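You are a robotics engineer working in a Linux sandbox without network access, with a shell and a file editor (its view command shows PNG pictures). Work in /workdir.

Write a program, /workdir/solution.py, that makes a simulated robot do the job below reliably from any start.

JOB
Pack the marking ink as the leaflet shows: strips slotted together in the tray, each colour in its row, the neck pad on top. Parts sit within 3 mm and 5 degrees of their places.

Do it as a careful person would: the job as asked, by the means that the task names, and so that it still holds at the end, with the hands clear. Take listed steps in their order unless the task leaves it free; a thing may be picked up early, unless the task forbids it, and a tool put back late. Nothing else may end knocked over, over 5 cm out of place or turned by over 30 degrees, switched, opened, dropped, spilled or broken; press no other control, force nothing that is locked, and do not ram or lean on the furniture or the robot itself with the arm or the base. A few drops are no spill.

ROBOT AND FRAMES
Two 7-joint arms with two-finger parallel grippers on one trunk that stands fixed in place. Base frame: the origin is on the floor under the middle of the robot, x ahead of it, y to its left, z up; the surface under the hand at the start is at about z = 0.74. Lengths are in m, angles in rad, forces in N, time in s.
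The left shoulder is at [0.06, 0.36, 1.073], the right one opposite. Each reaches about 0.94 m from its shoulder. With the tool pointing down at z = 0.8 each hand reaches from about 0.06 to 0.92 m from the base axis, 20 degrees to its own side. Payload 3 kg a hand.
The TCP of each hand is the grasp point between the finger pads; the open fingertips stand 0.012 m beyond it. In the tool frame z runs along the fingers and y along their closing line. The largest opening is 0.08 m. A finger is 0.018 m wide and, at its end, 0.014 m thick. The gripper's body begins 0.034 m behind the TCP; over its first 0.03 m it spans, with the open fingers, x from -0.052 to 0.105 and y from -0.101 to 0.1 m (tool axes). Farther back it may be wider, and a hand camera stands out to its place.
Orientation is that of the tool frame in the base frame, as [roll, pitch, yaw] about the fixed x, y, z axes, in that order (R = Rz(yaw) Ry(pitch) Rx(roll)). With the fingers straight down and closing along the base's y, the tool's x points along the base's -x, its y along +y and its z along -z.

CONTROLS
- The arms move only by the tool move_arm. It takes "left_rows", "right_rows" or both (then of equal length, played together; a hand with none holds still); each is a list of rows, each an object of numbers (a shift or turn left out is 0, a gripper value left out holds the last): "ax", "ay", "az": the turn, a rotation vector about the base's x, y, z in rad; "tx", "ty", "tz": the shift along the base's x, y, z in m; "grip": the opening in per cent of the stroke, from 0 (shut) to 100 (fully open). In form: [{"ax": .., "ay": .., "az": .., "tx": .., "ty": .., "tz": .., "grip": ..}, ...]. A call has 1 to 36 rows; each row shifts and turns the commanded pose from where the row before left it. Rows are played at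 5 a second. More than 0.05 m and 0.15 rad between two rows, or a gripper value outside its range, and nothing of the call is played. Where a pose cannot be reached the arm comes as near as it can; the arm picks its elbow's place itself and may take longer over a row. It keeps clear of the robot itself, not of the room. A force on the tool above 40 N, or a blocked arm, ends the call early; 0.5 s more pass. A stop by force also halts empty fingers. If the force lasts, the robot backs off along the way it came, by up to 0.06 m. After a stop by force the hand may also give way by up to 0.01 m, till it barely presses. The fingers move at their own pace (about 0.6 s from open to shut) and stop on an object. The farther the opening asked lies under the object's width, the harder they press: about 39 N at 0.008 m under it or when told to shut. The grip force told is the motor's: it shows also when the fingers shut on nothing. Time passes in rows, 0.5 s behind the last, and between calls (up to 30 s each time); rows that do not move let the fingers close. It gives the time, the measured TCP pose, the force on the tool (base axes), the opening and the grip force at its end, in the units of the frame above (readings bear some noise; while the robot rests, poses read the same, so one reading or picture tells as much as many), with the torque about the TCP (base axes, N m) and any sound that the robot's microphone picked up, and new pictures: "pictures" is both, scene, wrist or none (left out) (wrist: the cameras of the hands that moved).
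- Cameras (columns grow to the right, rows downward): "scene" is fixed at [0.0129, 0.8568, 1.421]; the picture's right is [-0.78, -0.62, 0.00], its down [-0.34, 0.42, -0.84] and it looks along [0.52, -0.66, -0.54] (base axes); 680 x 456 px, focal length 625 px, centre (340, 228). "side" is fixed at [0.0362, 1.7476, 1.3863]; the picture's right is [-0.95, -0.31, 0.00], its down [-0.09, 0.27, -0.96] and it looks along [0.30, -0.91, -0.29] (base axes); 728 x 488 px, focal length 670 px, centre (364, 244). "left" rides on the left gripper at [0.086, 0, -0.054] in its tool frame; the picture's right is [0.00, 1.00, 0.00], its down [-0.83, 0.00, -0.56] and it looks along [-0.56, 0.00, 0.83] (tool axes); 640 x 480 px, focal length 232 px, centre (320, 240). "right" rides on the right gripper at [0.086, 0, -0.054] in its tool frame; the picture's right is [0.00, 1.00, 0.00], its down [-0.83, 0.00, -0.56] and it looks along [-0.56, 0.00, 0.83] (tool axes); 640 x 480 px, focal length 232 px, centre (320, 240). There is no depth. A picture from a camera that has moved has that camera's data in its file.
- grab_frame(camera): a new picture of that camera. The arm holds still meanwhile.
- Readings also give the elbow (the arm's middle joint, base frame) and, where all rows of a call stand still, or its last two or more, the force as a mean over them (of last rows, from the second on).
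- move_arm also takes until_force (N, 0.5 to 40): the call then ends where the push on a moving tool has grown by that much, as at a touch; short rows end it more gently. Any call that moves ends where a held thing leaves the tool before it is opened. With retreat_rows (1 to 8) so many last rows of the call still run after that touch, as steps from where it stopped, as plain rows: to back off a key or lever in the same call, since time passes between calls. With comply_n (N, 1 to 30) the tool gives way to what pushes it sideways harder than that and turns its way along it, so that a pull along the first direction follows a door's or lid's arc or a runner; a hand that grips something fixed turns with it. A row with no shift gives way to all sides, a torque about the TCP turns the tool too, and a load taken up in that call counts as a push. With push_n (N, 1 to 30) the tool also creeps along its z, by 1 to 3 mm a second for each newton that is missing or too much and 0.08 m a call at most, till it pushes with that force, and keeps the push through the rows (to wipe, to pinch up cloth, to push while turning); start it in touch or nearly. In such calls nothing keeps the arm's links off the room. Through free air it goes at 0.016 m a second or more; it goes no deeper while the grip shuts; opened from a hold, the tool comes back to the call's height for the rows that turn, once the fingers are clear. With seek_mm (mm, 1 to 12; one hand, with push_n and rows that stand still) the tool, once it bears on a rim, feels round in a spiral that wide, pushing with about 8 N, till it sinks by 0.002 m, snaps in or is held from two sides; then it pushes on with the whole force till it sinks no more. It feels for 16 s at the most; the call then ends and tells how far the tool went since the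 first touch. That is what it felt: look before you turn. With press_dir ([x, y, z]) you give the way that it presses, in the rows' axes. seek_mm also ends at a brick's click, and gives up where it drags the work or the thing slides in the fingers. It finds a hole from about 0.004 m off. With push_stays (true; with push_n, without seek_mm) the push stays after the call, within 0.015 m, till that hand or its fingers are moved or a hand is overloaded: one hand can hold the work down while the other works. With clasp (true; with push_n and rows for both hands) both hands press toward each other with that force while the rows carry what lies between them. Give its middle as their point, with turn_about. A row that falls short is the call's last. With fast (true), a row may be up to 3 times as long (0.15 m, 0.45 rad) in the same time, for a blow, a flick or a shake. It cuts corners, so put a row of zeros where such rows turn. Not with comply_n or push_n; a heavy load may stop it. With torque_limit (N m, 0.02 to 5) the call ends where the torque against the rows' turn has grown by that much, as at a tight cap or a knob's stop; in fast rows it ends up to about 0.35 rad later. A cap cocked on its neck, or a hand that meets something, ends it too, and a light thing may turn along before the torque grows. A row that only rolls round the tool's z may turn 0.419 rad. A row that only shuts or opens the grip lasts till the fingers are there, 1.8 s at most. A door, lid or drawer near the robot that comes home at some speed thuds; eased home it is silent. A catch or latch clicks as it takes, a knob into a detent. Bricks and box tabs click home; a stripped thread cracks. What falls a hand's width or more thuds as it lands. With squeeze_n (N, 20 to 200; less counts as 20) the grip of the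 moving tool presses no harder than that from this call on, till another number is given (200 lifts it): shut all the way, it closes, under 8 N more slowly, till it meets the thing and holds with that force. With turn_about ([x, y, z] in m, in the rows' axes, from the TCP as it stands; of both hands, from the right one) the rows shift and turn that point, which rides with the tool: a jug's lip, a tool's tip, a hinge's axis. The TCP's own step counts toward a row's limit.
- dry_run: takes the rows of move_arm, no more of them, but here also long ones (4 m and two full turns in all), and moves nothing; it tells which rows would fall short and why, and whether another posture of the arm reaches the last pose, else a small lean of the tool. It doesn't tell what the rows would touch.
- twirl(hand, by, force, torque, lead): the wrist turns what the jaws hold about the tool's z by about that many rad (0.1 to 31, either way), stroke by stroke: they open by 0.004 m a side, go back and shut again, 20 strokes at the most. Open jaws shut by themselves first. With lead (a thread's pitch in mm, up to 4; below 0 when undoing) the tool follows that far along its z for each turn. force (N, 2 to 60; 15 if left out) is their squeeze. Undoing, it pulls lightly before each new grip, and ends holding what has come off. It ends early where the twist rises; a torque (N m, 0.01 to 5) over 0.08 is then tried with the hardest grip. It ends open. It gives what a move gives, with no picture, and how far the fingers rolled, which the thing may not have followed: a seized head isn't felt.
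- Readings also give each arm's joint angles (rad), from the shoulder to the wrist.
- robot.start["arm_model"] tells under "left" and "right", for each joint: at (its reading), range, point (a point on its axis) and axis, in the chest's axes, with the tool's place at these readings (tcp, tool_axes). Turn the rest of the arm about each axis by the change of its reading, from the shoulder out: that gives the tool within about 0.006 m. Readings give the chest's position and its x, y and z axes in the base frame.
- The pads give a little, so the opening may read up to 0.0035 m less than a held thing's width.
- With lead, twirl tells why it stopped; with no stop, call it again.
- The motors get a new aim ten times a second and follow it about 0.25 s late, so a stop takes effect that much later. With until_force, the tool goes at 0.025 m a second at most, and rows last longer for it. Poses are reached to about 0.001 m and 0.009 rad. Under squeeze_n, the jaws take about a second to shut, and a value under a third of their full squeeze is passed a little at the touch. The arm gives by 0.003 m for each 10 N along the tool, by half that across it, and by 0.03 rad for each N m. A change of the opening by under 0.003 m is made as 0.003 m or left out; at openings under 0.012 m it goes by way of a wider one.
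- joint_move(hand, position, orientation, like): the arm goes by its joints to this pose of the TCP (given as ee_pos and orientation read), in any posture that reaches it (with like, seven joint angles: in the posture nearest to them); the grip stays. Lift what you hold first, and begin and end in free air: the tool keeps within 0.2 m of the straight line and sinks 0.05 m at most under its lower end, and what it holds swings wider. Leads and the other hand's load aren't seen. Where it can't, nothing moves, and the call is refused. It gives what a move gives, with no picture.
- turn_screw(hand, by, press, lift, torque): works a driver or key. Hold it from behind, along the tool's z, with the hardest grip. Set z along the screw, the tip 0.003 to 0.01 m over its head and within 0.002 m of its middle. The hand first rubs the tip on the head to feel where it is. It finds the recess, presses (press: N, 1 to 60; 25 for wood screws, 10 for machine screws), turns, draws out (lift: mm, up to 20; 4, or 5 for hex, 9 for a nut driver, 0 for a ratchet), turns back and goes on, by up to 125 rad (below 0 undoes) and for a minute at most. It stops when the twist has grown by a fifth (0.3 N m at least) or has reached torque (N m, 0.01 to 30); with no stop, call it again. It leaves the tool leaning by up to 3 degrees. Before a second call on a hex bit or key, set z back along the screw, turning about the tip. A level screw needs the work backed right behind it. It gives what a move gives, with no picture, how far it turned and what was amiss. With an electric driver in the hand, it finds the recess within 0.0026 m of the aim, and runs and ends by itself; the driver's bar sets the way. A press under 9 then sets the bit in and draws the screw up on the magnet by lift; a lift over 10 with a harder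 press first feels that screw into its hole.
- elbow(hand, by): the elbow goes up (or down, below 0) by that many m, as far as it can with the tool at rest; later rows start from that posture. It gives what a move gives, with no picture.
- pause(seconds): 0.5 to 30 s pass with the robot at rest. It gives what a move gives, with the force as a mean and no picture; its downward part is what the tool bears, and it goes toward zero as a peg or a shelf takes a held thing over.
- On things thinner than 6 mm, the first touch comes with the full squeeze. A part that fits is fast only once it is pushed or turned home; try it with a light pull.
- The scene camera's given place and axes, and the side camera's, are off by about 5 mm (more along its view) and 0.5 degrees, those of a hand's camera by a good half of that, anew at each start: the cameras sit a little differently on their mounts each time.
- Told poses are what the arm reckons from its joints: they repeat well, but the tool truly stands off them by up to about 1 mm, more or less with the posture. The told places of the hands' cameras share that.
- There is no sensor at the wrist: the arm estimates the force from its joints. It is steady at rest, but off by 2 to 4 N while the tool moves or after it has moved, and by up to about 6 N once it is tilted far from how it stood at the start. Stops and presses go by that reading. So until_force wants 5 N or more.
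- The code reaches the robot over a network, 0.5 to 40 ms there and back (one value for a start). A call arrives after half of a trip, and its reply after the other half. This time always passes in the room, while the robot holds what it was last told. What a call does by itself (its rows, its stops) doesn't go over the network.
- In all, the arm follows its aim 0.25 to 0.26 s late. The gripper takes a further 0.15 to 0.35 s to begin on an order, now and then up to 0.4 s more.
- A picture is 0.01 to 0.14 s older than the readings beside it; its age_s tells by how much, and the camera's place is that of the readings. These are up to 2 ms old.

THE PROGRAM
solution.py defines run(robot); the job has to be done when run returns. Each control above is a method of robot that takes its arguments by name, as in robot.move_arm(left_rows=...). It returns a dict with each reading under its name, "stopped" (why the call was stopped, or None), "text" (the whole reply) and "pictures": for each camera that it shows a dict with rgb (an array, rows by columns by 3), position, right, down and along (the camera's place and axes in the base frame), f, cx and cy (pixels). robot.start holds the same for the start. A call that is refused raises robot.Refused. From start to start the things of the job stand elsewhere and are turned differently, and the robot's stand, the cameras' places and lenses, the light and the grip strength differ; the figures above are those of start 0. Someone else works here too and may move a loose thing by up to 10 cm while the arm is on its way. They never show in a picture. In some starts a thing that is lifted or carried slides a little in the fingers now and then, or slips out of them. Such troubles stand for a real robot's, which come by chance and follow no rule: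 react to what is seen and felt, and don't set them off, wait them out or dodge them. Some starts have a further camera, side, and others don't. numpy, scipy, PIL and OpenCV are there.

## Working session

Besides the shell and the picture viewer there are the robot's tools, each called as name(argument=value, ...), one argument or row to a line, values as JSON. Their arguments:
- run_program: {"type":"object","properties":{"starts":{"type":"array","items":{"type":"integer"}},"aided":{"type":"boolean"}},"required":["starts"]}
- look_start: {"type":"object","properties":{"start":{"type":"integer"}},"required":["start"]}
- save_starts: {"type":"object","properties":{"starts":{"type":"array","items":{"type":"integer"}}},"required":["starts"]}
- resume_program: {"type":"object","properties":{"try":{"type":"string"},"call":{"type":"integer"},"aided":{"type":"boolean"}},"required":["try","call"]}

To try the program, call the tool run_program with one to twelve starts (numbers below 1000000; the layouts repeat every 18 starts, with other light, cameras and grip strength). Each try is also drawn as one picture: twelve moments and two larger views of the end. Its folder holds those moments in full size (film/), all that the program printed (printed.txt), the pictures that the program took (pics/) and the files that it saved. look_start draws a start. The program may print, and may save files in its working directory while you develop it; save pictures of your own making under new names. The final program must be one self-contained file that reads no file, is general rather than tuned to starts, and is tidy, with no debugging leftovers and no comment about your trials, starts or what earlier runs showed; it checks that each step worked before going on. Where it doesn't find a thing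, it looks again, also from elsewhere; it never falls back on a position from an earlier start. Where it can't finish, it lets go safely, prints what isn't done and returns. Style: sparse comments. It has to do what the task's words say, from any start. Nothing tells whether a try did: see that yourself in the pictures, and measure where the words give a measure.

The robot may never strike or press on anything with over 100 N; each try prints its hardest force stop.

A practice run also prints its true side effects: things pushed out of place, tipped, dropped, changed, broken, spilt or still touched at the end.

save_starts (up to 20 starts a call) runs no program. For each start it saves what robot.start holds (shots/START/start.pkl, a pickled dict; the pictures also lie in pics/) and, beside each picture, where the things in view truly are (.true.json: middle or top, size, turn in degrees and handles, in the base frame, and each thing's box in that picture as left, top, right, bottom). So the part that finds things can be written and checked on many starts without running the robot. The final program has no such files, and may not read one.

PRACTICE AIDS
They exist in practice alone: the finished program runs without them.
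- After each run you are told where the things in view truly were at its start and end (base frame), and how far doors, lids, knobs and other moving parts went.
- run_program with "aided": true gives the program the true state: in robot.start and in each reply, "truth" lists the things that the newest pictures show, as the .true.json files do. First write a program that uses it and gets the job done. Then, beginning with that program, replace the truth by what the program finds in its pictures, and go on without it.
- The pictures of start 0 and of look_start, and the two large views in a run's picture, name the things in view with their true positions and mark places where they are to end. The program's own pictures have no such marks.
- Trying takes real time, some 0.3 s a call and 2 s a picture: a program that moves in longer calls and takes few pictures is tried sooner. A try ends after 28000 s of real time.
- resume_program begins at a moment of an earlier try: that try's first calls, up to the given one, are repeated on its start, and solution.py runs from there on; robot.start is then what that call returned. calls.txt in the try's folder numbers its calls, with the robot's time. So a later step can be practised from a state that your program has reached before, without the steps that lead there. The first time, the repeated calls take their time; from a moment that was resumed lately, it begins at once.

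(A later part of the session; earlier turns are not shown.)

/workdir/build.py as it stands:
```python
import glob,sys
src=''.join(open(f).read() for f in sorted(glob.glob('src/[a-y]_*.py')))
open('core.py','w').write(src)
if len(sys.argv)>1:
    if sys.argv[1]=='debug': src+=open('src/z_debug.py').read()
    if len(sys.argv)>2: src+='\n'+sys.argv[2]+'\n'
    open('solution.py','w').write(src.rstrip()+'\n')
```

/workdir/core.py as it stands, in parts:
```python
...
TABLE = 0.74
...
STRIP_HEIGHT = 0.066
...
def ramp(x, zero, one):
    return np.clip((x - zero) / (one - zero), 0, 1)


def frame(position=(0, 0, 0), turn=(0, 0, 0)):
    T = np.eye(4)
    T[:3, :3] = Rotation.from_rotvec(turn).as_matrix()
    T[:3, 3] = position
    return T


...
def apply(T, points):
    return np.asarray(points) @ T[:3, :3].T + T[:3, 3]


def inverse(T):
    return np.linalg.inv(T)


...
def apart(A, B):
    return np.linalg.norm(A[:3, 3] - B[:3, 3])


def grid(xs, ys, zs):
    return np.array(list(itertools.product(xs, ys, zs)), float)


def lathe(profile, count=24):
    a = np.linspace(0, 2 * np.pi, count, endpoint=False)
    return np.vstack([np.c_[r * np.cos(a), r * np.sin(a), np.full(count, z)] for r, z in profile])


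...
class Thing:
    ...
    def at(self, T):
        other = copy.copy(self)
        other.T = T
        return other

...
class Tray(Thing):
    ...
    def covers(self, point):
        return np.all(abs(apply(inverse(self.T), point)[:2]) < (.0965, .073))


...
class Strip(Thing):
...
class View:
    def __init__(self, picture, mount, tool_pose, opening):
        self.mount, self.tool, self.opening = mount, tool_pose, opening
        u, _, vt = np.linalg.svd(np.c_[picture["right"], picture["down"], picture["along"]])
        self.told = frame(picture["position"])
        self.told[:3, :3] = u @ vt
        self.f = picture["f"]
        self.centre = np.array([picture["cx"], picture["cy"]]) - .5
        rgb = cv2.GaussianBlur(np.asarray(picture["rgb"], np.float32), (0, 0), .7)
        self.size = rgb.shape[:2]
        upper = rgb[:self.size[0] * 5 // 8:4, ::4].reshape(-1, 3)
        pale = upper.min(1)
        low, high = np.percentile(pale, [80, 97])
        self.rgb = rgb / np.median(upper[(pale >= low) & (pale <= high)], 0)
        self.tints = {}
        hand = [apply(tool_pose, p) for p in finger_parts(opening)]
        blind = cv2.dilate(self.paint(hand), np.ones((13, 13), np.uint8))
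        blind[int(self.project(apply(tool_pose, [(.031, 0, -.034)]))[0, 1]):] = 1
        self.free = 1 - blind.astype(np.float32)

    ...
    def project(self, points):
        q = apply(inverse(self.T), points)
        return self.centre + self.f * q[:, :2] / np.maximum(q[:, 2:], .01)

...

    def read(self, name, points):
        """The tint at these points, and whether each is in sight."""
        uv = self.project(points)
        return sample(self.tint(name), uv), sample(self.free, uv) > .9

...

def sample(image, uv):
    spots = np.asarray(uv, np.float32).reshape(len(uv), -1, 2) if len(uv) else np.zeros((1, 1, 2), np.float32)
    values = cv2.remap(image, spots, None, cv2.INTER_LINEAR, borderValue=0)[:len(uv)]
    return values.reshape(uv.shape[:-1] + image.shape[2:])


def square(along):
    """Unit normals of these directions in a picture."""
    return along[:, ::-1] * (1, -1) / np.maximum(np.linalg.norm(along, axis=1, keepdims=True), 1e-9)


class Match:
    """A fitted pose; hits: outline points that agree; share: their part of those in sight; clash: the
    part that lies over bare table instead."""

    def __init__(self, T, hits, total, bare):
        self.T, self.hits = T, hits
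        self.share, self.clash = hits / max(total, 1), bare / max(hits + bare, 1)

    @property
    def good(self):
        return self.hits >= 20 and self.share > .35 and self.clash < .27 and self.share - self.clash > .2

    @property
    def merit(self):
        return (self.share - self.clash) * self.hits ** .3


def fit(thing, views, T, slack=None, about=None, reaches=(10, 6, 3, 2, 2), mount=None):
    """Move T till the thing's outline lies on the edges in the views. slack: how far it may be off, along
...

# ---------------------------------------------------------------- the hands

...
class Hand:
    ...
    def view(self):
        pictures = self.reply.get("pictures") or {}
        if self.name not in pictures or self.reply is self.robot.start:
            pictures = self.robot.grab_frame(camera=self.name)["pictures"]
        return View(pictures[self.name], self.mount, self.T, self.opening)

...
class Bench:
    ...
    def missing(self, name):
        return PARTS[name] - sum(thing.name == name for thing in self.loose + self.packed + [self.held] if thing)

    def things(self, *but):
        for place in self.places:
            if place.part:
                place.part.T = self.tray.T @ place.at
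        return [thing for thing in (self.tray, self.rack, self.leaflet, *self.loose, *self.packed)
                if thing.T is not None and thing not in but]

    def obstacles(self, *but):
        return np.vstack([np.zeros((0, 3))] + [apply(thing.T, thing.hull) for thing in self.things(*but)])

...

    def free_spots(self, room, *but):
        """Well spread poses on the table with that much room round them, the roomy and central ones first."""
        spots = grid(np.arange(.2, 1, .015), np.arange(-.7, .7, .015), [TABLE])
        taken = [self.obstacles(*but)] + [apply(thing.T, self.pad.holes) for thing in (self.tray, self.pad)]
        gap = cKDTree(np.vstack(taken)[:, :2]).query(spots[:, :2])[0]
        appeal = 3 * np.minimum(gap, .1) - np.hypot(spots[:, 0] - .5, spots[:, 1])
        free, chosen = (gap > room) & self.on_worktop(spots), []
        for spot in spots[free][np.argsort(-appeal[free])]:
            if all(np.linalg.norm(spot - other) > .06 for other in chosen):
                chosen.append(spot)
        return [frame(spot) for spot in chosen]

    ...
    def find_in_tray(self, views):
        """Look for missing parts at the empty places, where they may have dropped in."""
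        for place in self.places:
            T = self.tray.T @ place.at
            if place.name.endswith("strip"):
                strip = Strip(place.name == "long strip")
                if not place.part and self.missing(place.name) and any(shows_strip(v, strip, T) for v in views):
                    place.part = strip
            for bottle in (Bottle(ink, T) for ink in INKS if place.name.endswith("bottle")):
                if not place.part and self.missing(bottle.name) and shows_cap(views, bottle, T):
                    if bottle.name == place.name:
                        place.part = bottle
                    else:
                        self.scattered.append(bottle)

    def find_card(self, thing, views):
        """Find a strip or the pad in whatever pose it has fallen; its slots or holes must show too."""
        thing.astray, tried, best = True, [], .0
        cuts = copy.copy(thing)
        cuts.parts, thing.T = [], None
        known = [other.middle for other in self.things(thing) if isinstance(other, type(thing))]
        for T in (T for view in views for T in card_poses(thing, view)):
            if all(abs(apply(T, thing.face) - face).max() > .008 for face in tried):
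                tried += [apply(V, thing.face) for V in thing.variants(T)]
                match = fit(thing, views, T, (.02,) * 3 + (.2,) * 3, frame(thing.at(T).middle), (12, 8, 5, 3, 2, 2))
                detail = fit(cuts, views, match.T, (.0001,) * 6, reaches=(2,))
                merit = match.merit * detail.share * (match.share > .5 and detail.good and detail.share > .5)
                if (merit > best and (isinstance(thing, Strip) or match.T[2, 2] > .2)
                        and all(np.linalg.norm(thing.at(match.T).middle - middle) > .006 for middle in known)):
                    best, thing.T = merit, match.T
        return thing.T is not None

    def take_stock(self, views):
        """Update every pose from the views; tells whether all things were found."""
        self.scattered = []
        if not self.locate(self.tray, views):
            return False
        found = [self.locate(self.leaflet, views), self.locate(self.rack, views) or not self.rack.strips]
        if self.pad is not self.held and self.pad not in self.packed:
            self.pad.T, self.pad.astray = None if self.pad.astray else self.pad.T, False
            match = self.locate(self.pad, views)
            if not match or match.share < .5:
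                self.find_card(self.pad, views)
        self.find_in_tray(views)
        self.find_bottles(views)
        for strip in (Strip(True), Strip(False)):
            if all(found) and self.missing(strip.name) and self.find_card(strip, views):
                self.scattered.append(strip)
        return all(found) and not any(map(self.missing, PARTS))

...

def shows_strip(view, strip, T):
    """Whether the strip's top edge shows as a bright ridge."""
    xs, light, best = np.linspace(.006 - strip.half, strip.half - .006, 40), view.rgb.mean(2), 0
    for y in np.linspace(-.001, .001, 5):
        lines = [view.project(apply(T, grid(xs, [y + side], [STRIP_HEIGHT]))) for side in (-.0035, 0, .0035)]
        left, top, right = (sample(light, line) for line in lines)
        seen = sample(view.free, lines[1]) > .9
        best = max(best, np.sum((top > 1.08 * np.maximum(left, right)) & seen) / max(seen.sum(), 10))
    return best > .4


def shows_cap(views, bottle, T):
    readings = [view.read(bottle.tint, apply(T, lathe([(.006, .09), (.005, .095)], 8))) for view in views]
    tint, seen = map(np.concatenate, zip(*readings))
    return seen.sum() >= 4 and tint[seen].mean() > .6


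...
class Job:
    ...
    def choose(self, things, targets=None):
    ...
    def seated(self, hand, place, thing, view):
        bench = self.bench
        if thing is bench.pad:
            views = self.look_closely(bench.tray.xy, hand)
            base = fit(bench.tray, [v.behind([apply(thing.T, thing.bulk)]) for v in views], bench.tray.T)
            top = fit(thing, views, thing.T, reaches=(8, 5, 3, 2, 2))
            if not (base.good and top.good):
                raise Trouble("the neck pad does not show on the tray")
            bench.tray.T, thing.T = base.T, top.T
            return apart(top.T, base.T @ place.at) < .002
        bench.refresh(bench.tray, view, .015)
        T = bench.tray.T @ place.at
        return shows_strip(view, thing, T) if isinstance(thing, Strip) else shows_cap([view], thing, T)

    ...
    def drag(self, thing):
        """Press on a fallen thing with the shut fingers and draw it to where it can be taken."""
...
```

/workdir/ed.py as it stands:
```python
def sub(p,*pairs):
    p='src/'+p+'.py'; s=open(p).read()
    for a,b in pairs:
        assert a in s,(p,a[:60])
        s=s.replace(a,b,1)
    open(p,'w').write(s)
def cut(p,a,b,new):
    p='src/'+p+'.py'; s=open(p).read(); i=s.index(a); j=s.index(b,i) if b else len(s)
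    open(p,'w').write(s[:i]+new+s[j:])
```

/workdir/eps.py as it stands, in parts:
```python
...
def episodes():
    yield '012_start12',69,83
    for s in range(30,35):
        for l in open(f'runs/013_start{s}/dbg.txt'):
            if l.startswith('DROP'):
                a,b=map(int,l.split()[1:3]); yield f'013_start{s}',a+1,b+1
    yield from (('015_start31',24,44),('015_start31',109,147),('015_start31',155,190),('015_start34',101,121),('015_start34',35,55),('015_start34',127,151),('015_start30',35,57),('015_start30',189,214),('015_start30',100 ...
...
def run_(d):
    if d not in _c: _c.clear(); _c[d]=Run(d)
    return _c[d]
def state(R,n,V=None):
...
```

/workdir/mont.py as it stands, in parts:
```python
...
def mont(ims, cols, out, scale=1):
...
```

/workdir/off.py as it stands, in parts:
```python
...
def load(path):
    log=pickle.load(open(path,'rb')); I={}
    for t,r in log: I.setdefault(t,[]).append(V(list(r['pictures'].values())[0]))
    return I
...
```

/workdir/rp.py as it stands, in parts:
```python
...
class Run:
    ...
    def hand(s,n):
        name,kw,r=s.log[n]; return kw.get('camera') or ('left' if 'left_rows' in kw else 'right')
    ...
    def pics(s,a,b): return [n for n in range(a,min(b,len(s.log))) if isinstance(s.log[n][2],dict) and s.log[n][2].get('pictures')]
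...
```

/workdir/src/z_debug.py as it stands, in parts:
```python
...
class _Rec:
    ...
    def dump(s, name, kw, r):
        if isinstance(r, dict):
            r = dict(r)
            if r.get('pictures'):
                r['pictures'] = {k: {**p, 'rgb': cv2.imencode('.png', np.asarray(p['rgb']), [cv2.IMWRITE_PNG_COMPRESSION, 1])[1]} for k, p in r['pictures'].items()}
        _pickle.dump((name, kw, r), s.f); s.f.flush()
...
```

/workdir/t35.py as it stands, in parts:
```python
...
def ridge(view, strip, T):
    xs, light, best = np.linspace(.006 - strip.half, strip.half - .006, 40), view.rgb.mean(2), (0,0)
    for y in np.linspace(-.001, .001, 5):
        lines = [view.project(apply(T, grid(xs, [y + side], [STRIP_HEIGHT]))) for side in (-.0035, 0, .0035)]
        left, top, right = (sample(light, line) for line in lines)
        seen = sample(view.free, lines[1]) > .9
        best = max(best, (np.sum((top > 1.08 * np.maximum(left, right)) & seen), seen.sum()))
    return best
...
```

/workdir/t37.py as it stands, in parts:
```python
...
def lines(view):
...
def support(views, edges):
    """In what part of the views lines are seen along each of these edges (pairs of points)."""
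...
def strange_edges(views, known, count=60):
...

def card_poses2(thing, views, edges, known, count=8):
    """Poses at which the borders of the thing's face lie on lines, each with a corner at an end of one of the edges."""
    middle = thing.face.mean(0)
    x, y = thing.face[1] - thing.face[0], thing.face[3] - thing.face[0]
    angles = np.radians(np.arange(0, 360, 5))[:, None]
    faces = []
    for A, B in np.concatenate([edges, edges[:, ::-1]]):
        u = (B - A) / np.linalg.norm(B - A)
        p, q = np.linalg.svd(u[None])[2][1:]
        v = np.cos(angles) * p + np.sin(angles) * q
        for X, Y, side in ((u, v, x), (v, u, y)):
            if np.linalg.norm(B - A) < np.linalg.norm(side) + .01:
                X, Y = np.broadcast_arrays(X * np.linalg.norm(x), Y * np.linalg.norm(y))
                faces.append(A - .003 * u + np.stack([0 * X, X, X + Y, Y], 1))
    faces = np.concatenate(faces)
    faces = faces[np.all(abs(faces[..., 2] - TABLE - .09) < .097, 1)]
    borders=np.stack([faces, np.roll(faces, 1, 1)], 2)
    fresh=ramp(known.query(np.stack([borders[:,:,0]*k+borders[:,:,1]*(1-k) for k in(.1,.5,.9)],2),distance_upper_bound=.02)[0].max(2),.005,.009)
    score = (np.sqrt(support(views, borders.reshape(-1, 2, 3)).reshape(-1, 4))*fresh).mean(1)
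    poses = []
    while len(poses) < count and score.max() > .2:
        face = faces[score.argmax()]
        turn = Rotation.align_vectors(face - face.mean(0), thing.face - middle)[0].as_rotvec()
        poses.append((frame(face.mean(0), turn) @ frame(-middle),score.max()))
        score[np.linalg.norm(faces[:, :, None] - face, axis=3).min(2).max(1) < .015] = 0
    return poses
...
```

```bash
cd /workdir && cat > t38.py <<'E'
from t37 import *
rows=[]
for d,a,b in episodes():
    R=run_(d); V=[R.view(n) for n in R.pics(a,b)][:14]; B,left=state(R,b,V); t0=time.time()
    known=cKDTree(B.obstacles()); E=strange_edges(V,known); out=[]
    for name in ('long strip','short strip'):
        st=Strip(name[0]=='l'); st.astray=True; cuts=copy.copy(st); cuts.parts=[]
        for T,s in card_poses2(st,V,E,known,10):
            res=[]
            m=fit(st,V,T,(.02,)*3+(.2,)*3,frame(st.at(T).middle),(8,5,3,2,2))
            for U in (m.T,m.T@frame((0,0,.066),(np.pi,0,0))):
                dd=fit(cuts,V,U,(.001,)*6,reaches=(2,2)); res.append((dd.share,dd.hits))
            inner=apply(m.T,grid(np.linspace(-1,1,7)*(st.half-.008),[0],(.008,.033,.058)))
            rd=[v.read('brown',inner) for v in V]; tint,seen=map(np.array,zip(*rd)); fill=((tint*seen).sum(0)/np.maximum(seen.sum(0),1))
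            f=apply(m.T,st.face); sup=support(V,np.stack([f,np.roll(f,1,0)],1))
            err=min([np.linalg.norm(st.at(m.T).middle-t['centre']) for t in left if t['name']==name]+[1])
            fresh=np.mean(known.query(apply(m.T,st.hull))[0]>.007)
            rows.append((d[-2:],a,name[0],err*1000,m.share,m.clash,m.hits,max(res)[0],min(res)[0],max(res)[1],fill.mean(),np.sqrt(sup).mean(),fresh,st.at(m.T).middle))
pickle.dump(rows,open('t38.pkl','wb'))
E
python t38.py 2>&1 | grep -v Warn; cat > t39.py <<'E'
import pickle,numpy as np
rows=pickle.load(open('t38.pkl','rb')); seen=[]
f=lambda r:'%s %d %s e%.0f s%.2f c%.2f h%d sl%.2f/%.2f %d fill%.2f sup%.2f fr%.2f'%r[:13]
U=[]
for r in sorted(rows,key=lambda r:-r[4]):
    if not any(q[:3]==r[:3] and np.linalg.norm(q[13]-r[13])<.004 for q in U): U.append(r)
T=[r for r in U if r[3]<4.5]; print(len(T)); [print(f(r)) for r in sorted(T,key=lambda r:r[4]*(.3+r[7]))[:14]]
print('false'); [print(f(r)) for r in sorted([r for r in U if r[3]>=4.5 and r[10]>.9],key=lambda r:-r[4]*(.3+r[7]))[:22]]
E
python t39.py
```

```text
38
32 71 s e2 s0.74 c0.00 h564 sl0.03/0.00 3 fill1.00 sup0.70 fr0.96
33 72 s e2 s0.51 c0.00 h379 sl0.38/0.00 61 fill1.00 sup0.68 fr0.94
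33 48 l e3 s0.61 c0.00 h702 sl0.41/0.05 98 fill1.00 sup0.75 fr0.85
30 35 l e2 s0.57 c0.01 h1193 sl0.57/0.02 162 fill0.99 sup0.74 fr0.95
30 189 s e3 s0.53 c0.07 h1038 sl0.73/0.02 304 fill0.98 sup0.71 fr0.97
34 101 s e2 s0.59 c0.00 h1083 sl0.67/0.07 151 fill1.00 sup0.69 fr0.90
31 109 l e2 s0.64 c0.00 h1613 sl0.59/0.01 342 fill1.00 sup0.75 fr0.95
33 60 l e3 s0.62 c0.00 h760 sl0.66/0.02 159 fill1.00 sup0.81 fr0.85
33 72 l e2 s0.72 c0.00 h745 sl0.56/0.01 110 fill1.00 sup0.77 fr0.83
32 59 s e3 s0.58 c0.00 h479 sl0.80/0.05 128 fill1.00 sup0.77 fr1.00
32 71 s e2 s0.64 c0.00 h541 sl0.93/0.06 149 fill1.00 sup0.76 fr1.00
31 24 l e1 s0.70 c0.01 h1484 sl0.83/0.07 242 fill0.99 sup0.68 fr0.99
34 59 s e2 s0.73 c0.01 h441 sl0.80/0.00 102 fill1.00 sup0.69 fr0.97
33 60 s e3 s0.68 c0.00 h613 sl0.89/0.03 142 fill1.00 sup0.73 fr0.99
false
30 37 s e1000 s0.87 c0.00 h735 sl0.97/0.00 155 fill1.00 sup0.79 fr0.89
30 37 s e1000 s0.87 c0.00 h780 sl0.96/0.00 154 fill1.00 sup0.78 fr0.88
30 61 s e119 s0.83 c0.00 h673 sl1.00/0.00 160 fill1.00 sup0.74 fr0.87
31 155 s e1000 s0.84 c0.00 h1511 sl0.96/0.00 374 fill1.00 sup0.76 fr0.90
31 155 s e1000 s0.84 c0.00 h1439 sl0.96/0.00 380 fill1.00 sup0.73 fr0.94
31 155 s e1000 s0.81 c0.00 h699 sl1.00/0.02 128 fill1.00 sup0.74 fr1.00
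31 155 s e1000 s0.83 c0.00 h747 sl0.88/0.01 115 fill1.00 sup0.74 fr0.99
30 61 s e138 s0.75 c0.01 h517 sl0.99/0.01 119 fill1.00 sup0.70 fr0.64
34 35 s e1000 s0.74 c0.00 h1006 sl0.99/0.00 191 fill1.00 sup0.81 fr0.96
33 36 s e1000 s0.80 c0.00 h779 sl0.79/0.00 127 fill1.00 sup0.79 fr0.81
30 49 s e232 s0.68 c0.00 h479 sl0.98/0.01 110 fill1.00 sup0.76 fr0.94
30 61 s e163 s0.66 c0.00 h496 sl1.00/0.00 160 fill1.00 sup0.80 fr0.92
34 35 s e1000 s0.66 c0.00 h1099 sl0.97/0.00 200 fill1.00 sup0.81 fr0.96
33 36 s e1000 s0.71 c0.00 h746 sl0.84/0.00 135 fill1.00 sup0.78 fr0.85
30 100 s e1000 s0.69 c0.02 h1274 sl0.87/0.01 334 fill1.00 sup0.82 fr0.89
32 71 l e1000 s0.69 c0.00 h725 sl0.86/0.20 206 fill0.96 sup0.58 fr0.96
34 71 l e1000 s0.70 c0.12 h868 sl0.84/0.18 201 fill0.92 sup0.50 fr0.84
32 59 l e1000 s0.70 c0.06 h826 sl0.82/0.17 198 fill0.95 sup0.65 fr0.96
33 60 l e114 s0.69 c0.01 h700 sl0.83/0.15 200 fill0.95 sup0.66 fr0.93
31 24 s e1000 s0.69 c0.01 h1195 sl0.82/0.07 200 fill0.99 sup0.68 fr0.99
30 100 s e1000 s0.66 c0.02 h1316 sl0.86/0.01 329 fill1.00 sup0.81 fr0.88
31 24 s e1000 s0.62 c0.00 h1020 sl0.88/0.09 185 fill0.99 sup0.61 fr0.99
```

```bash
cd /workdir && cat >> t39.py <<'E'
print('far')
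G=[r for r in U if r[3]>=4.5 and r[10]>.9 and r[12]>.5 and not any(q[:2]==r[:2] and np.linalg.norm(q[13]-r[13])<.05 for q in T)]
[print(f(r),r[13].round(2)) for r in sorted(G,key=lambda r:-r[4]*r[11]*(.5+r[7]))[:10]]
E
python t39.py | sed -n '/far/,$p'
```

```text
far
30 61 s e138 s0.75 c0.01 h517 sl0.99/0.01 119 fill1.00 sup0.70 fr0.64 [0.63 0.27 0.77]
12 69 s e141 s0.62 c0.00 h714 sl0.85/0.50 209 fill1.00 sup0.67 fr0.66 [0.66 0.18 0.81]
34 71 s e47 s0.61 c0.11 h519 sl0.78/0.30 124 fill0.96 sup0.61 fr0.79 [ 0.66 -0.01  0.81]
34 71 l e1000 s0.70 c0.12 h868 sl0.84/0.18 201 fill0.92 sup0.50 fr0.84 [0.59 0.01 0.81]
34 127 s e39 s0.59 c0.00 h606 sl0.76/0.32 164 fill0.99 sup0.61 fr0.66 [0.65 0.04 0.81]
34 59 s e96 s0.57 c0.02 h253 sl0.65/0.62 43 fill1.00 sup0.64 fr0.78 [0.65 0.04 0.82]
12 69 s e116 s0.55 c0.00 h672 sl0.49/0.35 117 fill0.98 sup0.75 fr0.72 [0.63 0.19 0.81]
12 69 s e175 s0.52 c0.00 h580 sl0.48/0.47 97 fill1.00 sup0.74 fr0.79 [0.63 0.13 0.82]
12 69 s e107 s0.55 c0.00 h652 sl0.53/0.32 127 fill1.00 sup0.66 fr0.92 [0.62 0.2  0.81]
12 69 l e1000 s0.54 c0.06 h821 sl0.60/0.23 202 fill0.97 sup0.60 fr0.78 [0.61 0.18 0.81]
```

```bash
cd /workdir && python - <<'E'
s=open('t38.py').read()
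s=s.replace("fresh=np.mean(known.query(apply(m.T,st.hull))[0]>.007)","""bo=np.stack([f,np.roll(f,1,0)],1); pts=bo[:,:1]+(bo[:,1:]-bo[:,:1])*np.linspace(.1,.9,5)[:,None]
            fresh=(np.sqrt(sup)*ramp(known.query(pts)[0].mean(1),.005,.01)).mean()
            inn=grid(np.linspace(-1,1,30)*(st.half-.008),[0],np.linspace(.008,.058,12)); inn=inn[cKDTree(np.vstack([st.gaps,st.gaps*(1,1,-1)+(0,0,.066)])).query(inn)[0]>.008]
            busy=[]
            for v in V:
                uv=v.project(apply(m.T,inn)); ok=sample(v.free,uv)>.9; eye=(inverse(m.T)@v.T)[:3,3]
                if ok.mean()>.6 and abs(eye[1])>.35*np.linalg.norm(eye): busy.append((np.linalg.norm(sample(lines(v)[1],uv),axis=1)>.5)[ok].mean())
            fill=fill*0+(np.percentile(busy,25) if busy else .5)+10*(fill.mean()<.9)""")
open('t38.py','w').write(s)
E
python t38.py 2>&1 | grep -v Warn; cat > t39.py <<'E'
import pickle,numpy as np
rows=pickle.load(open('t38.pkl','rb')); seen=[]
mer=lambda r:r[4]*r[12]*(.5+r[7]-r[8])
f=lambda r:'%s %d %s e%.0f s%.2f c%.2f h%d sl%.2f/%.2f %d busy%.2f sup%.2f fr%.2f'%r[:13]+' m%.2f'%mer(r)
U=[]
for r in sorted(rows,key=lambda r:-r[4]):
    if not any(q[:3]==r[:3] and np.linalg.norm(q[13]-r[13])<.004 for q in U): U.append(r)
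T=[r for r in U if r[3]<4.5]; print(len(T)); [print(f(r)) for r in sorted(T,key=mer)[:12]]
print('far')
G=[r for r in U if r[3]>=4.5 and r[10]<5 and not any(q[:2]==r[:2] and np.linalg.norm(q[13]-r[13])<.05 for q in T)]
[print(f(r),r[13].round(2)) for r in sorted(G,key=lambda r:-mer(r))[:10]]
E
python t39.py
```

```text
38
32 71 s e2 s0.74 c0.00 h564 sl0.03/0.00 3 busy0.03 sup0.70 fr0.70 m0.28
33 72 s e2 s0.51 c0.00 h379 sl0.38/0.00 61 busy0.05 sup0.68 fr0.68 m0.30
33 48 l e3 s0.61 c0.00 h702 sl0.41/0.05 98 busy0.10 sup0.75 fr0.75 m0.40
30 189 s e3 s0.53 c0.07 h1038 sl0.73/0.02 304 busy0.00 sup0.71 fr0.63 m0.41
31 109 l e2 s0.64 c0.00 h1613 sl0.59/0.01 342 busy0.00 sup0.75 fr0.60 m0.42
30 35 l e2 s0.57 c0.01 h1193 sl0.57/0.02 162 busy0.05 sup0.74 fr0.74 m0.44
34 101 s e2 s0.59 c0.00 h1083 sl0.67/0.07 151 busy0.13 sup0.69 fr0.69 m0.45
32 59 s e3 s0.58 c0.00 h479 sl0.80/0.05 128 busy0.13 sup0.77 fr0.77 m0.56
33 60 l e3 s0.62 c0.00 h760 sl0.66/0.02 159 busy0.09 sup0.81 fr0.81 m0.57
33 72 l e2 s0.72 c0.00 h745 sl0.56/0.01 110 busy0.10 sup0.77 fr0.77 m0.58
31 24 l e1 s0.70 c0.01 h1484 sl0.83/0.07 242 busy0.24 sup0.68 fr0.68 m0.60
34 59 s e2 s0.73 c0.01 h441 sl0.80/0.00 102 busy0.00 sup0.69 fr0.69 m0.65
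far
30 61 s e138 s0.75 c0.01 h517 sl0.99/0.01 119 busy0.07 sup0.70 fr0.62 m0.69 [0.63 0.27 0.77]
34 71 l e1000 s0.70 c0.12 h868 sl0.84/0.18 201 busy0.02 sup0.50 fr0.43 m0.34 [0.59 0.01 0.81]
33 60 s e416 s0.91 c0.00 h51 sl0.00/0.00 0 busy0.50 sup0.73 fr0.73 m0.33 [0.63 0.69 0.87]
34 71 s e47 s0.61 c0.11 h519 sl0.78/0.30 124 busy0.03 sup0.61 fr0.55 m0.33 [ 0.66 -0.01  0.81]
30 61 s e10 s0.94 c0.01 h181 sl0.00/0.00 0 busy0.50 sup0.69 fr0.64 m0.30 [0.59 0.13 0.78]
31 109 s e630 s0.92 c0.00 h77 sl0.00/0.00 0 busy0.50 sup0.65 fr0.65 m0.30 [0.68 0.9  0.78]
31 109 s e634 s0.93 c0.00 h77 sl0.00/0.00 0 busy0.50 sup0.62 fr0.62 m0.29 [0.68 0.91 0.78]
33 72 l e771 s0.98 c0.00 h103 sl0.00/0.00 0 busy0.50 sup0.58 fr0.58 m0.28 [0.62 0.96 0.77]
30 25 s e1000 s0.54 c0.04 h403 sl0.31/0.00 10 busy0.67 sup0.63 fr0.63 m0.28 [0.6  0.21 0.82]
33 72 s e646 s0.94 c0.00 h79 sl0.00/0.00 0 busy0.50 sup0.59 fr0.59 m0.28 [0.62 0.97 0.77]
```

```bash
cd /workdir && cp -r src src_v3 && python - <<'E'
from ed import *
sub('c_see',('''        self.tints = {}
        hand''','''        self.tints, self.traced = {}, []
        hand'''),
('''    def read(self, name, points):''','''    def lines(self):
        """The straight edges beside card: the ends of the longer ones, and a picture of their doubled angles."""
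        if not self.traced:
            light = np.clip(80 * np.log(self.rgb[..., 1:].mean(2) + .05) + 230, 0, 255).astype(np.uint8)
            ends = cv2.createLineSegmentDetector(0, 1.0, .6, 1.0).detect(light)[0]
            ends = np.zeros((0, 2, 2)) if ends is None else ends.reshape(-1, 2, 2)
            along, middle = ends[:, 1] - ends[:, 0], ends.mean(1)
            card = np.maximum(*(sample(self.tint("card"), middle + side * square(along)) for side in (-2.5, 2.5)))
            length = np.linalg.norm(along, axis=1) * (card > .5) * (sample(self.free, middle) > .9)
            field = np.zeros((*self.size, 2), np.float32)
            for k in np.argsort(length)[np.sum(length < 12):]:
                cv2.line(field, *(8 * ends[k]).round().astype(int).tolist(), doubled(along[k]).tolist(), 4, 8, 3)
            self.traced += [ends[length > 20], field]
        return self.traced

    def rays(self, uv):
        return np.concatenate([(uv - self.centre) / self.f, np.ones_like(uv[..., :1])], -1) @ self.T[:3, :3].T

    def read(self, name, points):'''),
('''def sample(image, uv):
''','''def sample(image, uv):
    if len(uv) > 30000:
        return np.concatenate([sample(image, part) for part in np.array_split(uv, 2)])
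'''),
('''class Match:''','''def doubled(along):
    """Unit vectors at twice the angle of these directions, so that opposite ones become alike."""
    angle = 2 * np.arctan2(along[..., 1], along[..., 0])
    return np.stack([np.cos(angle), np.sin(angle)], -1)


def spread(edges):
    """Five points along each of these edges, which are pairs of points."""
    return edges[:, :1] + (edges[:, 1:] - edges[:, :1]) * np.linspace(.1, .9, 5)[:, None]


class Match:'''))
cut('c_see','def card_poses','# ---------------------------------------------------------------- the hands' if 0 else None,'''def support(edges, views, known):
    """How well lines show along each of these edges in space; nil where it belongs to the known things."""
    total, weight = 0, 1
    for view in views:
        uv = view.project(edges.reshape(-1, 3)).reshape(-1, 2, 2)
        spots, way = spread(uv), doubled(uv[:, 1:] - uv[:, :1])
        seen = sample(view.free, spots)
        total = total + (seen * ramp((sample(view.lines()[1], spots) * way).sum(2), .8, .97)).mean(1)
        weight = weight + seen.mean(1)
    gap = np.minimum(known.query(spread(edges), distance_upper_bound=.02)[0], .02).mean(1)
    return np.sqrt(total / weight) * ramp(gap, .005, .01)


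def borders(faces):
    return np.stack([faces, np.roll(faces, 1, -2)], -2).reshape(-1, 2, 3)


def strange_edges(views, known, allowed, count=60):
    """Edges of card in space that belong to no known thing, from the lines in pairs of views."""
    edges = [np.zeros((0, 2, 3))]
    for a, b in itertools.permutations(views, 2):
        if .04 < apart(a.T, b.T) < .35:
            rays, others, base = a.rays(a.lines()[0]), b.rays(b.lines()[0]), (b.T - a.T)[:3, 3]
            normals = np.cross(others[:, 0], others[:, 1])
            depth = (normals @ base)[:, None, None] / (np.einsum("jc,ikc->jik", normals, rays) + 1e-12)
            ends = depth[..., None] * rays
            middle, length = ends.mean(2) - base, np.linalg.norm(ends[:, :, 1] - ends[:, :, 0], axis=2)
            between = (np.cross(others[:, :1], middle) * np.cross(middle, others[:, 1:])).sum(2) > 0
            ends = a.T[:3, 3] + ends[between & (length > .028) & (length < .2) & np.all(abs(depth - .275) < .225, 2)]
            edges.append(ends[allowed(ends.reshape(-1, 3)).reshape(-1, 2).all(1)])
    edges, chosen = np.concatenate(edges), []
    score = support(edges, views, known) * np.linalg.norm(edges[:, 1] - edges[:, 0], axis=1) ** .125 if len(edges) else []
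    while len(chosen) < count and np.any(score):
        chosen += [edges[score.argmax()], edges[score.argmax(), ::-1]]
        for edge in chosen[-2:]:
            score[abs(edges - edge).max((1, 2)) < .009] = 0
    return chosen


def card_poses(thing, views, known, allowed, count=8):
    """Likely poses of a flat thing: its face is swung about each strange edge, with a corner at the edge's start."""
    middle, sides = thing.face.mean(0), np.linalg.norm(thing.face[[1, 3]] - thing.face[0], axis=1)
    faces, poses = [np.zeros((0, 4, 3))], []
    for start, end in strange_edges(views, known, allowed, 120):
        along = (end - start) / np.linalg.norm(end - start)
        across = lathe([(1, 0)], 72)[:, :2] @ np.linalg.svd(along[None])[2][1:]
        for x, y in (np.broadcast_arrays(u * sides[0], v * sides[1]) for u, v in ((along, across), (across, along))):
            faces.append(start - .003 * along + np.stack([0 * x, x, x + y, y], 1))
    faces = np.concatenate(faces)
    faces = faces[allowed(faces.reshape(-1, 3)).reshape(-1, 4).all(1)]
    score = support(borders(faces), views, known).reshape(-1, 4).mean(1) if len(faces) else np.zeros(1)
    while len(poses) < count and score.max() > .3:
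        face = faces[score.argmax()]
        turn = Rotation.align_vectors(face - face.mean(0), thing.face - middle)[0].as_rotvec()
        poses.append(frame(face.mean(0), turn) @ frame(-middle))
        score[np.linalg.norm(faces[:, :, None] - face, axis=3).min(2).max(1) < .015] = 0
    return poses


''')
cut('e_job','    def find_card','    def take_stock','''    def find_card(self, thing, views):
        """Find a strip or the pad in whatever pose it has fallen; its slots or holes tell the faces apart."""
        thing.astray, thing.T, found = True, None, []
        cuts, known = copy.copy(thing), cKDTree(self.obstacles())
        cuts.parts, middle = [], thing.face.mean(0)
        flip = frame(middle, (np.pi, 0, 0)) @ frame(-middle)
        for T in card_poses(thing, views, known, self.at_hand):
            for T in [T, T @ flip]:
                match = fit(thing, views, T, (.02,) * 3 + (.2,) * 3, T @ frame(middle), (8, 5, 3, 2, 2))
                face = apply(match.T, thing.face)
                readings = [view.read("brown", .8 * spread(borders(face)).reshape(-1, 3) + .2 * face.mean(0)) for view in views]
                tint, seen = map(np.concatenate, zip(*readings))
                if match.good and match.share > .45 and match.hits > 200 and tint[seen].mean() > .6 + .3 * isinstance(thing, Strip):
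                    detail = fit(cuts, views, match.T, (.001,) * 6, reaches=(2, 2))
                    found.append((match.merit * support(borders(face), views, known).mean() * (.5 + detail.share), match.T))
        merit, T = max(found, key=lambda option: option[0], default=(0, None))
        thing.T, thing.merit = T if merit > 1.6 else None, merit
        return thing.T is not None

''')
sub('e_job',('''        for strip in (Strip(True), Strip(False)):
            if all(found) and self.missing(strip.name) and self.find_card(strip, views):
                self.scattered.append(strip)
''','''        for strip in (Strip(long) for long in (True, True, False, False, False)):
            if all(found) and self.missing(strip.name) and self.find_card(strip, views):
                self.scattered.append(strip)
'''),
('any(shows_strip(v, strip, T) for v in views)','shows_strip(views, strip, T)'),
('''    def free_spots''','''    def at_hand(self, points):
        """Which of these points lie low over the part of the table where the things stood, or a little beyond."""
        low, high = self.worktop.min_bound - .15, self.worktop.max_bound + .15
        return np.all((points > (*low, TABLE - .007)) & (points < (*high, TABLE + .19)), 1)

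    def free_spots'''))
cut('e_job','def shows_strip','def shows_cap','''def shows_strip(views, strip, T):
    """Whether the strip's top edge shows as a bright ridge."""
    xs, hits, total = np.linspace(.006 - strip.half, strip.half - .006, 40), 0, 0
    for view in views:
        light, seen = view.rgb.mean(2), view.read("card", apply(T, grid(xs, [0], [STRIP_HEIGHT])))[1]
        left, top, right = (np.array([sample(light, view.project(apply(T, grid(xs, [y + side], [STRIP_HEIGHT]))))
                                      for y in np.linspace(-.001, .001, 5)]) for side in (-.0035, 0, .0035))
        hits += np.max(np.sum((top > 1.08 * np.maximum(left, right)) & seen, 1))
        total += seen.sum()
    return hits > .35 * max(total, 12)


''')
sub('f_job',('shows_strip(view, thing, T)','shows_strip([view], thing, T)'))
E
python build.py; cat > t40.py <<'E'
from eps import *
import time
out=[]
for d,a,b in episodes():
    R=run_(d); V=[R.view(n) for n in R.pics(a,b)][:14]; B,left=state(R,b,V); t0=time.time(); res=[]
    for long in (1,1,0,0,0):
        st=Strip(bool(long))
        if B.missing(st.name):
            ok=B.find_card(st,V)
            if ok:
                B.scattered.append(st); e=min(np.linalg.norm(st.middle-t['centre']) for t in left if t['name']==st.name)
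                t=min((t for t in left if t['name']==st.name),key=lambda t:np.linalg.norm(st.middle-t['centre']))
                res.append('%s e%.0f dt%.0f m%.1f'%(st.name[0],e*1000,np.degrees(np.arccos(st.T[2,2]))-t['tilt'],st.merit))
            else: res.append('%s MISS %.1f'%(st.name[0],st.merit))
    out.append((d,a,B)); print(d[-2:],a,'%.0fs'%(time.time()-t0),' | '.join(res))
pickle.dump(out,open('strays.pkl','wb'))
E
python t40.py
```

```text
12 69 2s s e3 dt-2 m9.2
30 25 1s l e4 dt2 m4.5
30 37 2s l e2 dt1 m9.4 | l MISS 1.1
30 49 3s l e2 dt1 m8.2 | l e46 dt-2 m2.4 | s e1 dt0 m7.6
30 61 5s l e2 dt0 m8.4 | l MISS 1.3 | s e2 dt-0 m8.6 | s MISS 1.2 | s MISS 1.2
32 47 1s s e2 dt-2 m8.0
32 59 3s s e2 dt1 m8.5 | s e3 dt-3 m4.9
32 71 4s s e2 dt1 m8.0 | s e2 dt-2 m6.2 | s e2 dt-0 m2.0
33 36 1s l e3 dt1 m9.1
33 48 5s l e19 dt-2 m3.4 | s MISS 0.9 | s MISS 0.9 | s MISS 0.9
33 60 4s l e3 dt1 m5.4 | s e3 dt1 m7.4 | s e3 dt1 m4.6
33 72 5s l e2 dt-1 m4.3 | s e3 dt0 m6.3 | s e2 dt1 m2.1 | s MISS 0.8
34 47 2s s e1 dt-0 m6.5
34 59 3s s e2 dt1 m8.1 | s e2 dt0 m5.2
34 71 4s s e2 dt0 m8.2 | s e3 dt1 m7.5 | s MISS 0.0
31 24 4s l e1 dt0 m5.6
31 109 13s l e1 dt1 m5.1 | l e2 dt-1 m3.3 | s MISS 0.0 | s MISS 0.0 | s MISS 0.0
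31 155 5s l e2 dt-1 m9.8 | l e3 dt1 m7.7
34 101 2s s e2 dt0 m4.6
34 35 2s l e2 dt0 m9.8
34 127 6s s e2 dt2 m10.1 | s e2 dt0 m3.3
30 35 3s l e2 dt1 m4.3
30 189 3s s e3 dt-1 m4.2
30 100 4s l e2 dt-0 m7.7
```

```bash
cd /workdir && cat > offl.py <<'E'
from eps import *
import time
_start=Run('013_start31').log[0][2]
class Rob:
    start=_start
    class Refused(Exception): pass
def job_for(B):
    j=Job(Rob()); j.bench=B
    for h in j.hands:
        h.aim=h.rest; h.reaches=lambda goals:True
        def go(*goals,h=h,**k): h.aim=goals[-1]
        h.go=go; h.wipe=lambda start,way,j=j,h=h:setattr(j,'wiped',(h.name,start,way))
    return j
def strays():
    seen=[]
    for d,a,B in pickle.load(open('strays.pkl','rb')):
        for st in B.strays:
            if st.merit<3.5 and '013' in d or any(dd==d and np.linalg.norm(st.middle-m)<.01 for dd,m in seen): continue
            seen.append((d,st.middle)); C=copy.deepcopy(B); C.scattered=[t for t in C.scattered if not t.astray]+[st]
            yield d,a,C,st
if __name__=='__main__':
  for d,a,B,st in strays():
    j=job_for(B); t0=time.time(); p=j.choose([st]); r=''
    if p: r='%s %s cost %.1f'%(p.hand.name,p.grasp.use,p.grasp.cost)
    else: r='DRAG %s'%j.drag(st)
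    print(d[-2:],a,st.name[0],st.middle.round(3),'n%.0f'%np.degrees(np.arccos(abs(st.T[2,1]))),'tray' if B.tray.covers(st.middle) else '',r,'%.0fs'%(time.time()-t0))
E
python offl.py
```

```text
12 69 s [0.581 0.291 0.781] n32  left lift cost 5.8 0s
30 25 l [0.614 0.249 0.776] n82  left pack cost 0.0 0s
30 37 l [0.656 0.37  0.777] n1  left lift cost 5.0 0s
30 49 s [0.587 0.134 0.788] n37 tray left lift cost 5.5 0s
30 61 s [0.516 0.351 0.767] n19  left lift cost 5.0 0s
32 47 s [0.578 0.252 0.764] n20  left lift cost 5.0 0s
32 59 s [0.542 0.198 0.783] n36  right lift cost 5.0 0s
32 59 s [0.57  0.245 0.763] n37  DRAG False 0s
33 36 l [0.639 0.192 0.814] n1 tray left lift cost 5.5 0s
33 60 s [0.721 0.294 0.775] n26  left lift cost 5.0 0s
33 60 s [0.658 0.235 0.812] n28  left lift cost 5.0 0s
33 72 s [0.677 0.325 0.782] n20  left lift cost 5.0 0s
34 47 s [0.6   0.106 0.775] n78  left pack cost 1.6 0s
34 59 s [0.572 0.231 0.751] n10  left lift cost 5.0 0s
34 71 s [0.614 0.004 0.814] n1 tray left lift cost 5.0 0s
31 24 l [0.69  0.216 0.808] n90  left pack cost 0.2 0s
31 109 l [0.677 0.215 0.807] n72  left pack cost 0.0 0s
31 109 l [0.72  0.242 0.773] n11  left lift cost 5.8 0s
31 155 l [0.793 0.261 0.754] n4  DRAG False 0s
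31 155 l [0.686 0.041 0.788] n26 tray left lift cost 5.0 0s
34 101 s [0.618 0.024 0.824] n90 tray left pack cost 0.2 0s
34 35 l [0.656 0.032 0.802] n35 tray left lift cost 5.0 0s
34 127 s [0.591 0.234 0.77 ] n23  left lift cost 5.0 0s
30 35 l [0.676 0.271 0.78 ] n68  right hold cost 3.0 0s
30 189 s [0.556 0.278 0.743] n1  DRAG False 0s
30 100 l [0.664 0.373 0.777] n0  left lift cost 5.0 0s
```

```bash
cd /workdir && cat > plot.py <<'E'
from offl import *
def top(B,extra=(),text='',S=700):
    im=np.full((int(.9*S),int(1.3*S),3),255,np.uint8)
    px=lambda p:(int((.75-p[1])*S),int((1.05-p[0])*S))
    for s in B.worktop.convex_hull: cv2.line(im,px(B.worktop.points[s[0]]),px(B.worktop.points[s[1]]),(200,200,200),1)
    for t in B.things():
        for p in apply(t.T,t.hull):
            if p[2]<TABLE+.12: cv2.circle(im,px(p),1,(0,0,255) if t.astray else (0,0,0) if p[2]>TABLE+.045 else (200,150,100),-1)
    for P,c in extra:
        for p in P: cv2.circle(im,px(p),1,c,-1)
    cv2.putText(im,text,(5,20),0,.6,(0,0,0),1); return im
if __name__=='__main__':
    out=[top(B,text=f'{d} {a}') for d,a,B,st in strays() if not job_for(B).choose([st])]
    mont(out,3,'v/a.png',.7)
E
python plot.py
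```

```text
(no output)
```

View /workdir/v/a.png

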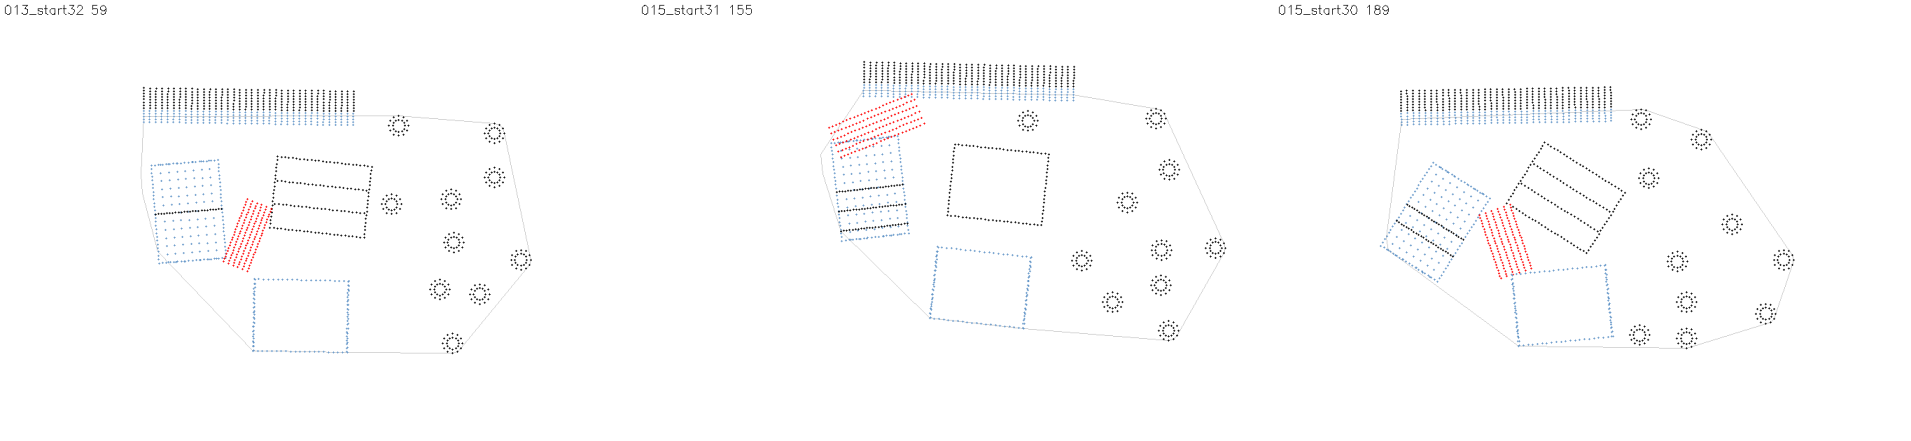

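```bash
cd /workdir && cat > t41.py <<'E'
from eps import *
import glob
out=[]
ds=['008_start%d'%s for s in (1,2,3,5,6,7,8,9,10,11,12,13)]+['010_start%d'%s for s in (14,15,16,17)]+['007_start0','007_start4']
for d in ds:
    R=Run(d); V=[R.view(n) for n in R.pics(1,17)]
    xs,ys=np.arange(1.1,.05,-.01),np.arange(1,-1,-.01); P=grid(xs,ys,[TABLE]); tot=0;w=0
    for v in V:
        l=np.log(v.rgb+.03); pale=((l.min(2)>-.4)&(np.ptp(l,axis=2)<.15)).astype(np.float32)
        uv=v.project(P); seen=(sample(v.free,uv)>.9)&(apply(inverse(v.T),P)[:,2]>.02); tot=tot+sample(pale,uv)*seen; w=w+seen
    m=(tot/(w+.5)).reshape(len(xs),len(ys)); im=cv2.cvtColor((m*255).astype(np.uint8),cv2.COLOR_GRAY2BGR); im[m>.6,0]=0
    out.append(cv2.resize(im,None,fx=2,fy=2,interpolation=0))
mont(out,4,'v/a.png')
E
python t41.py
```

```text
(no output)
```

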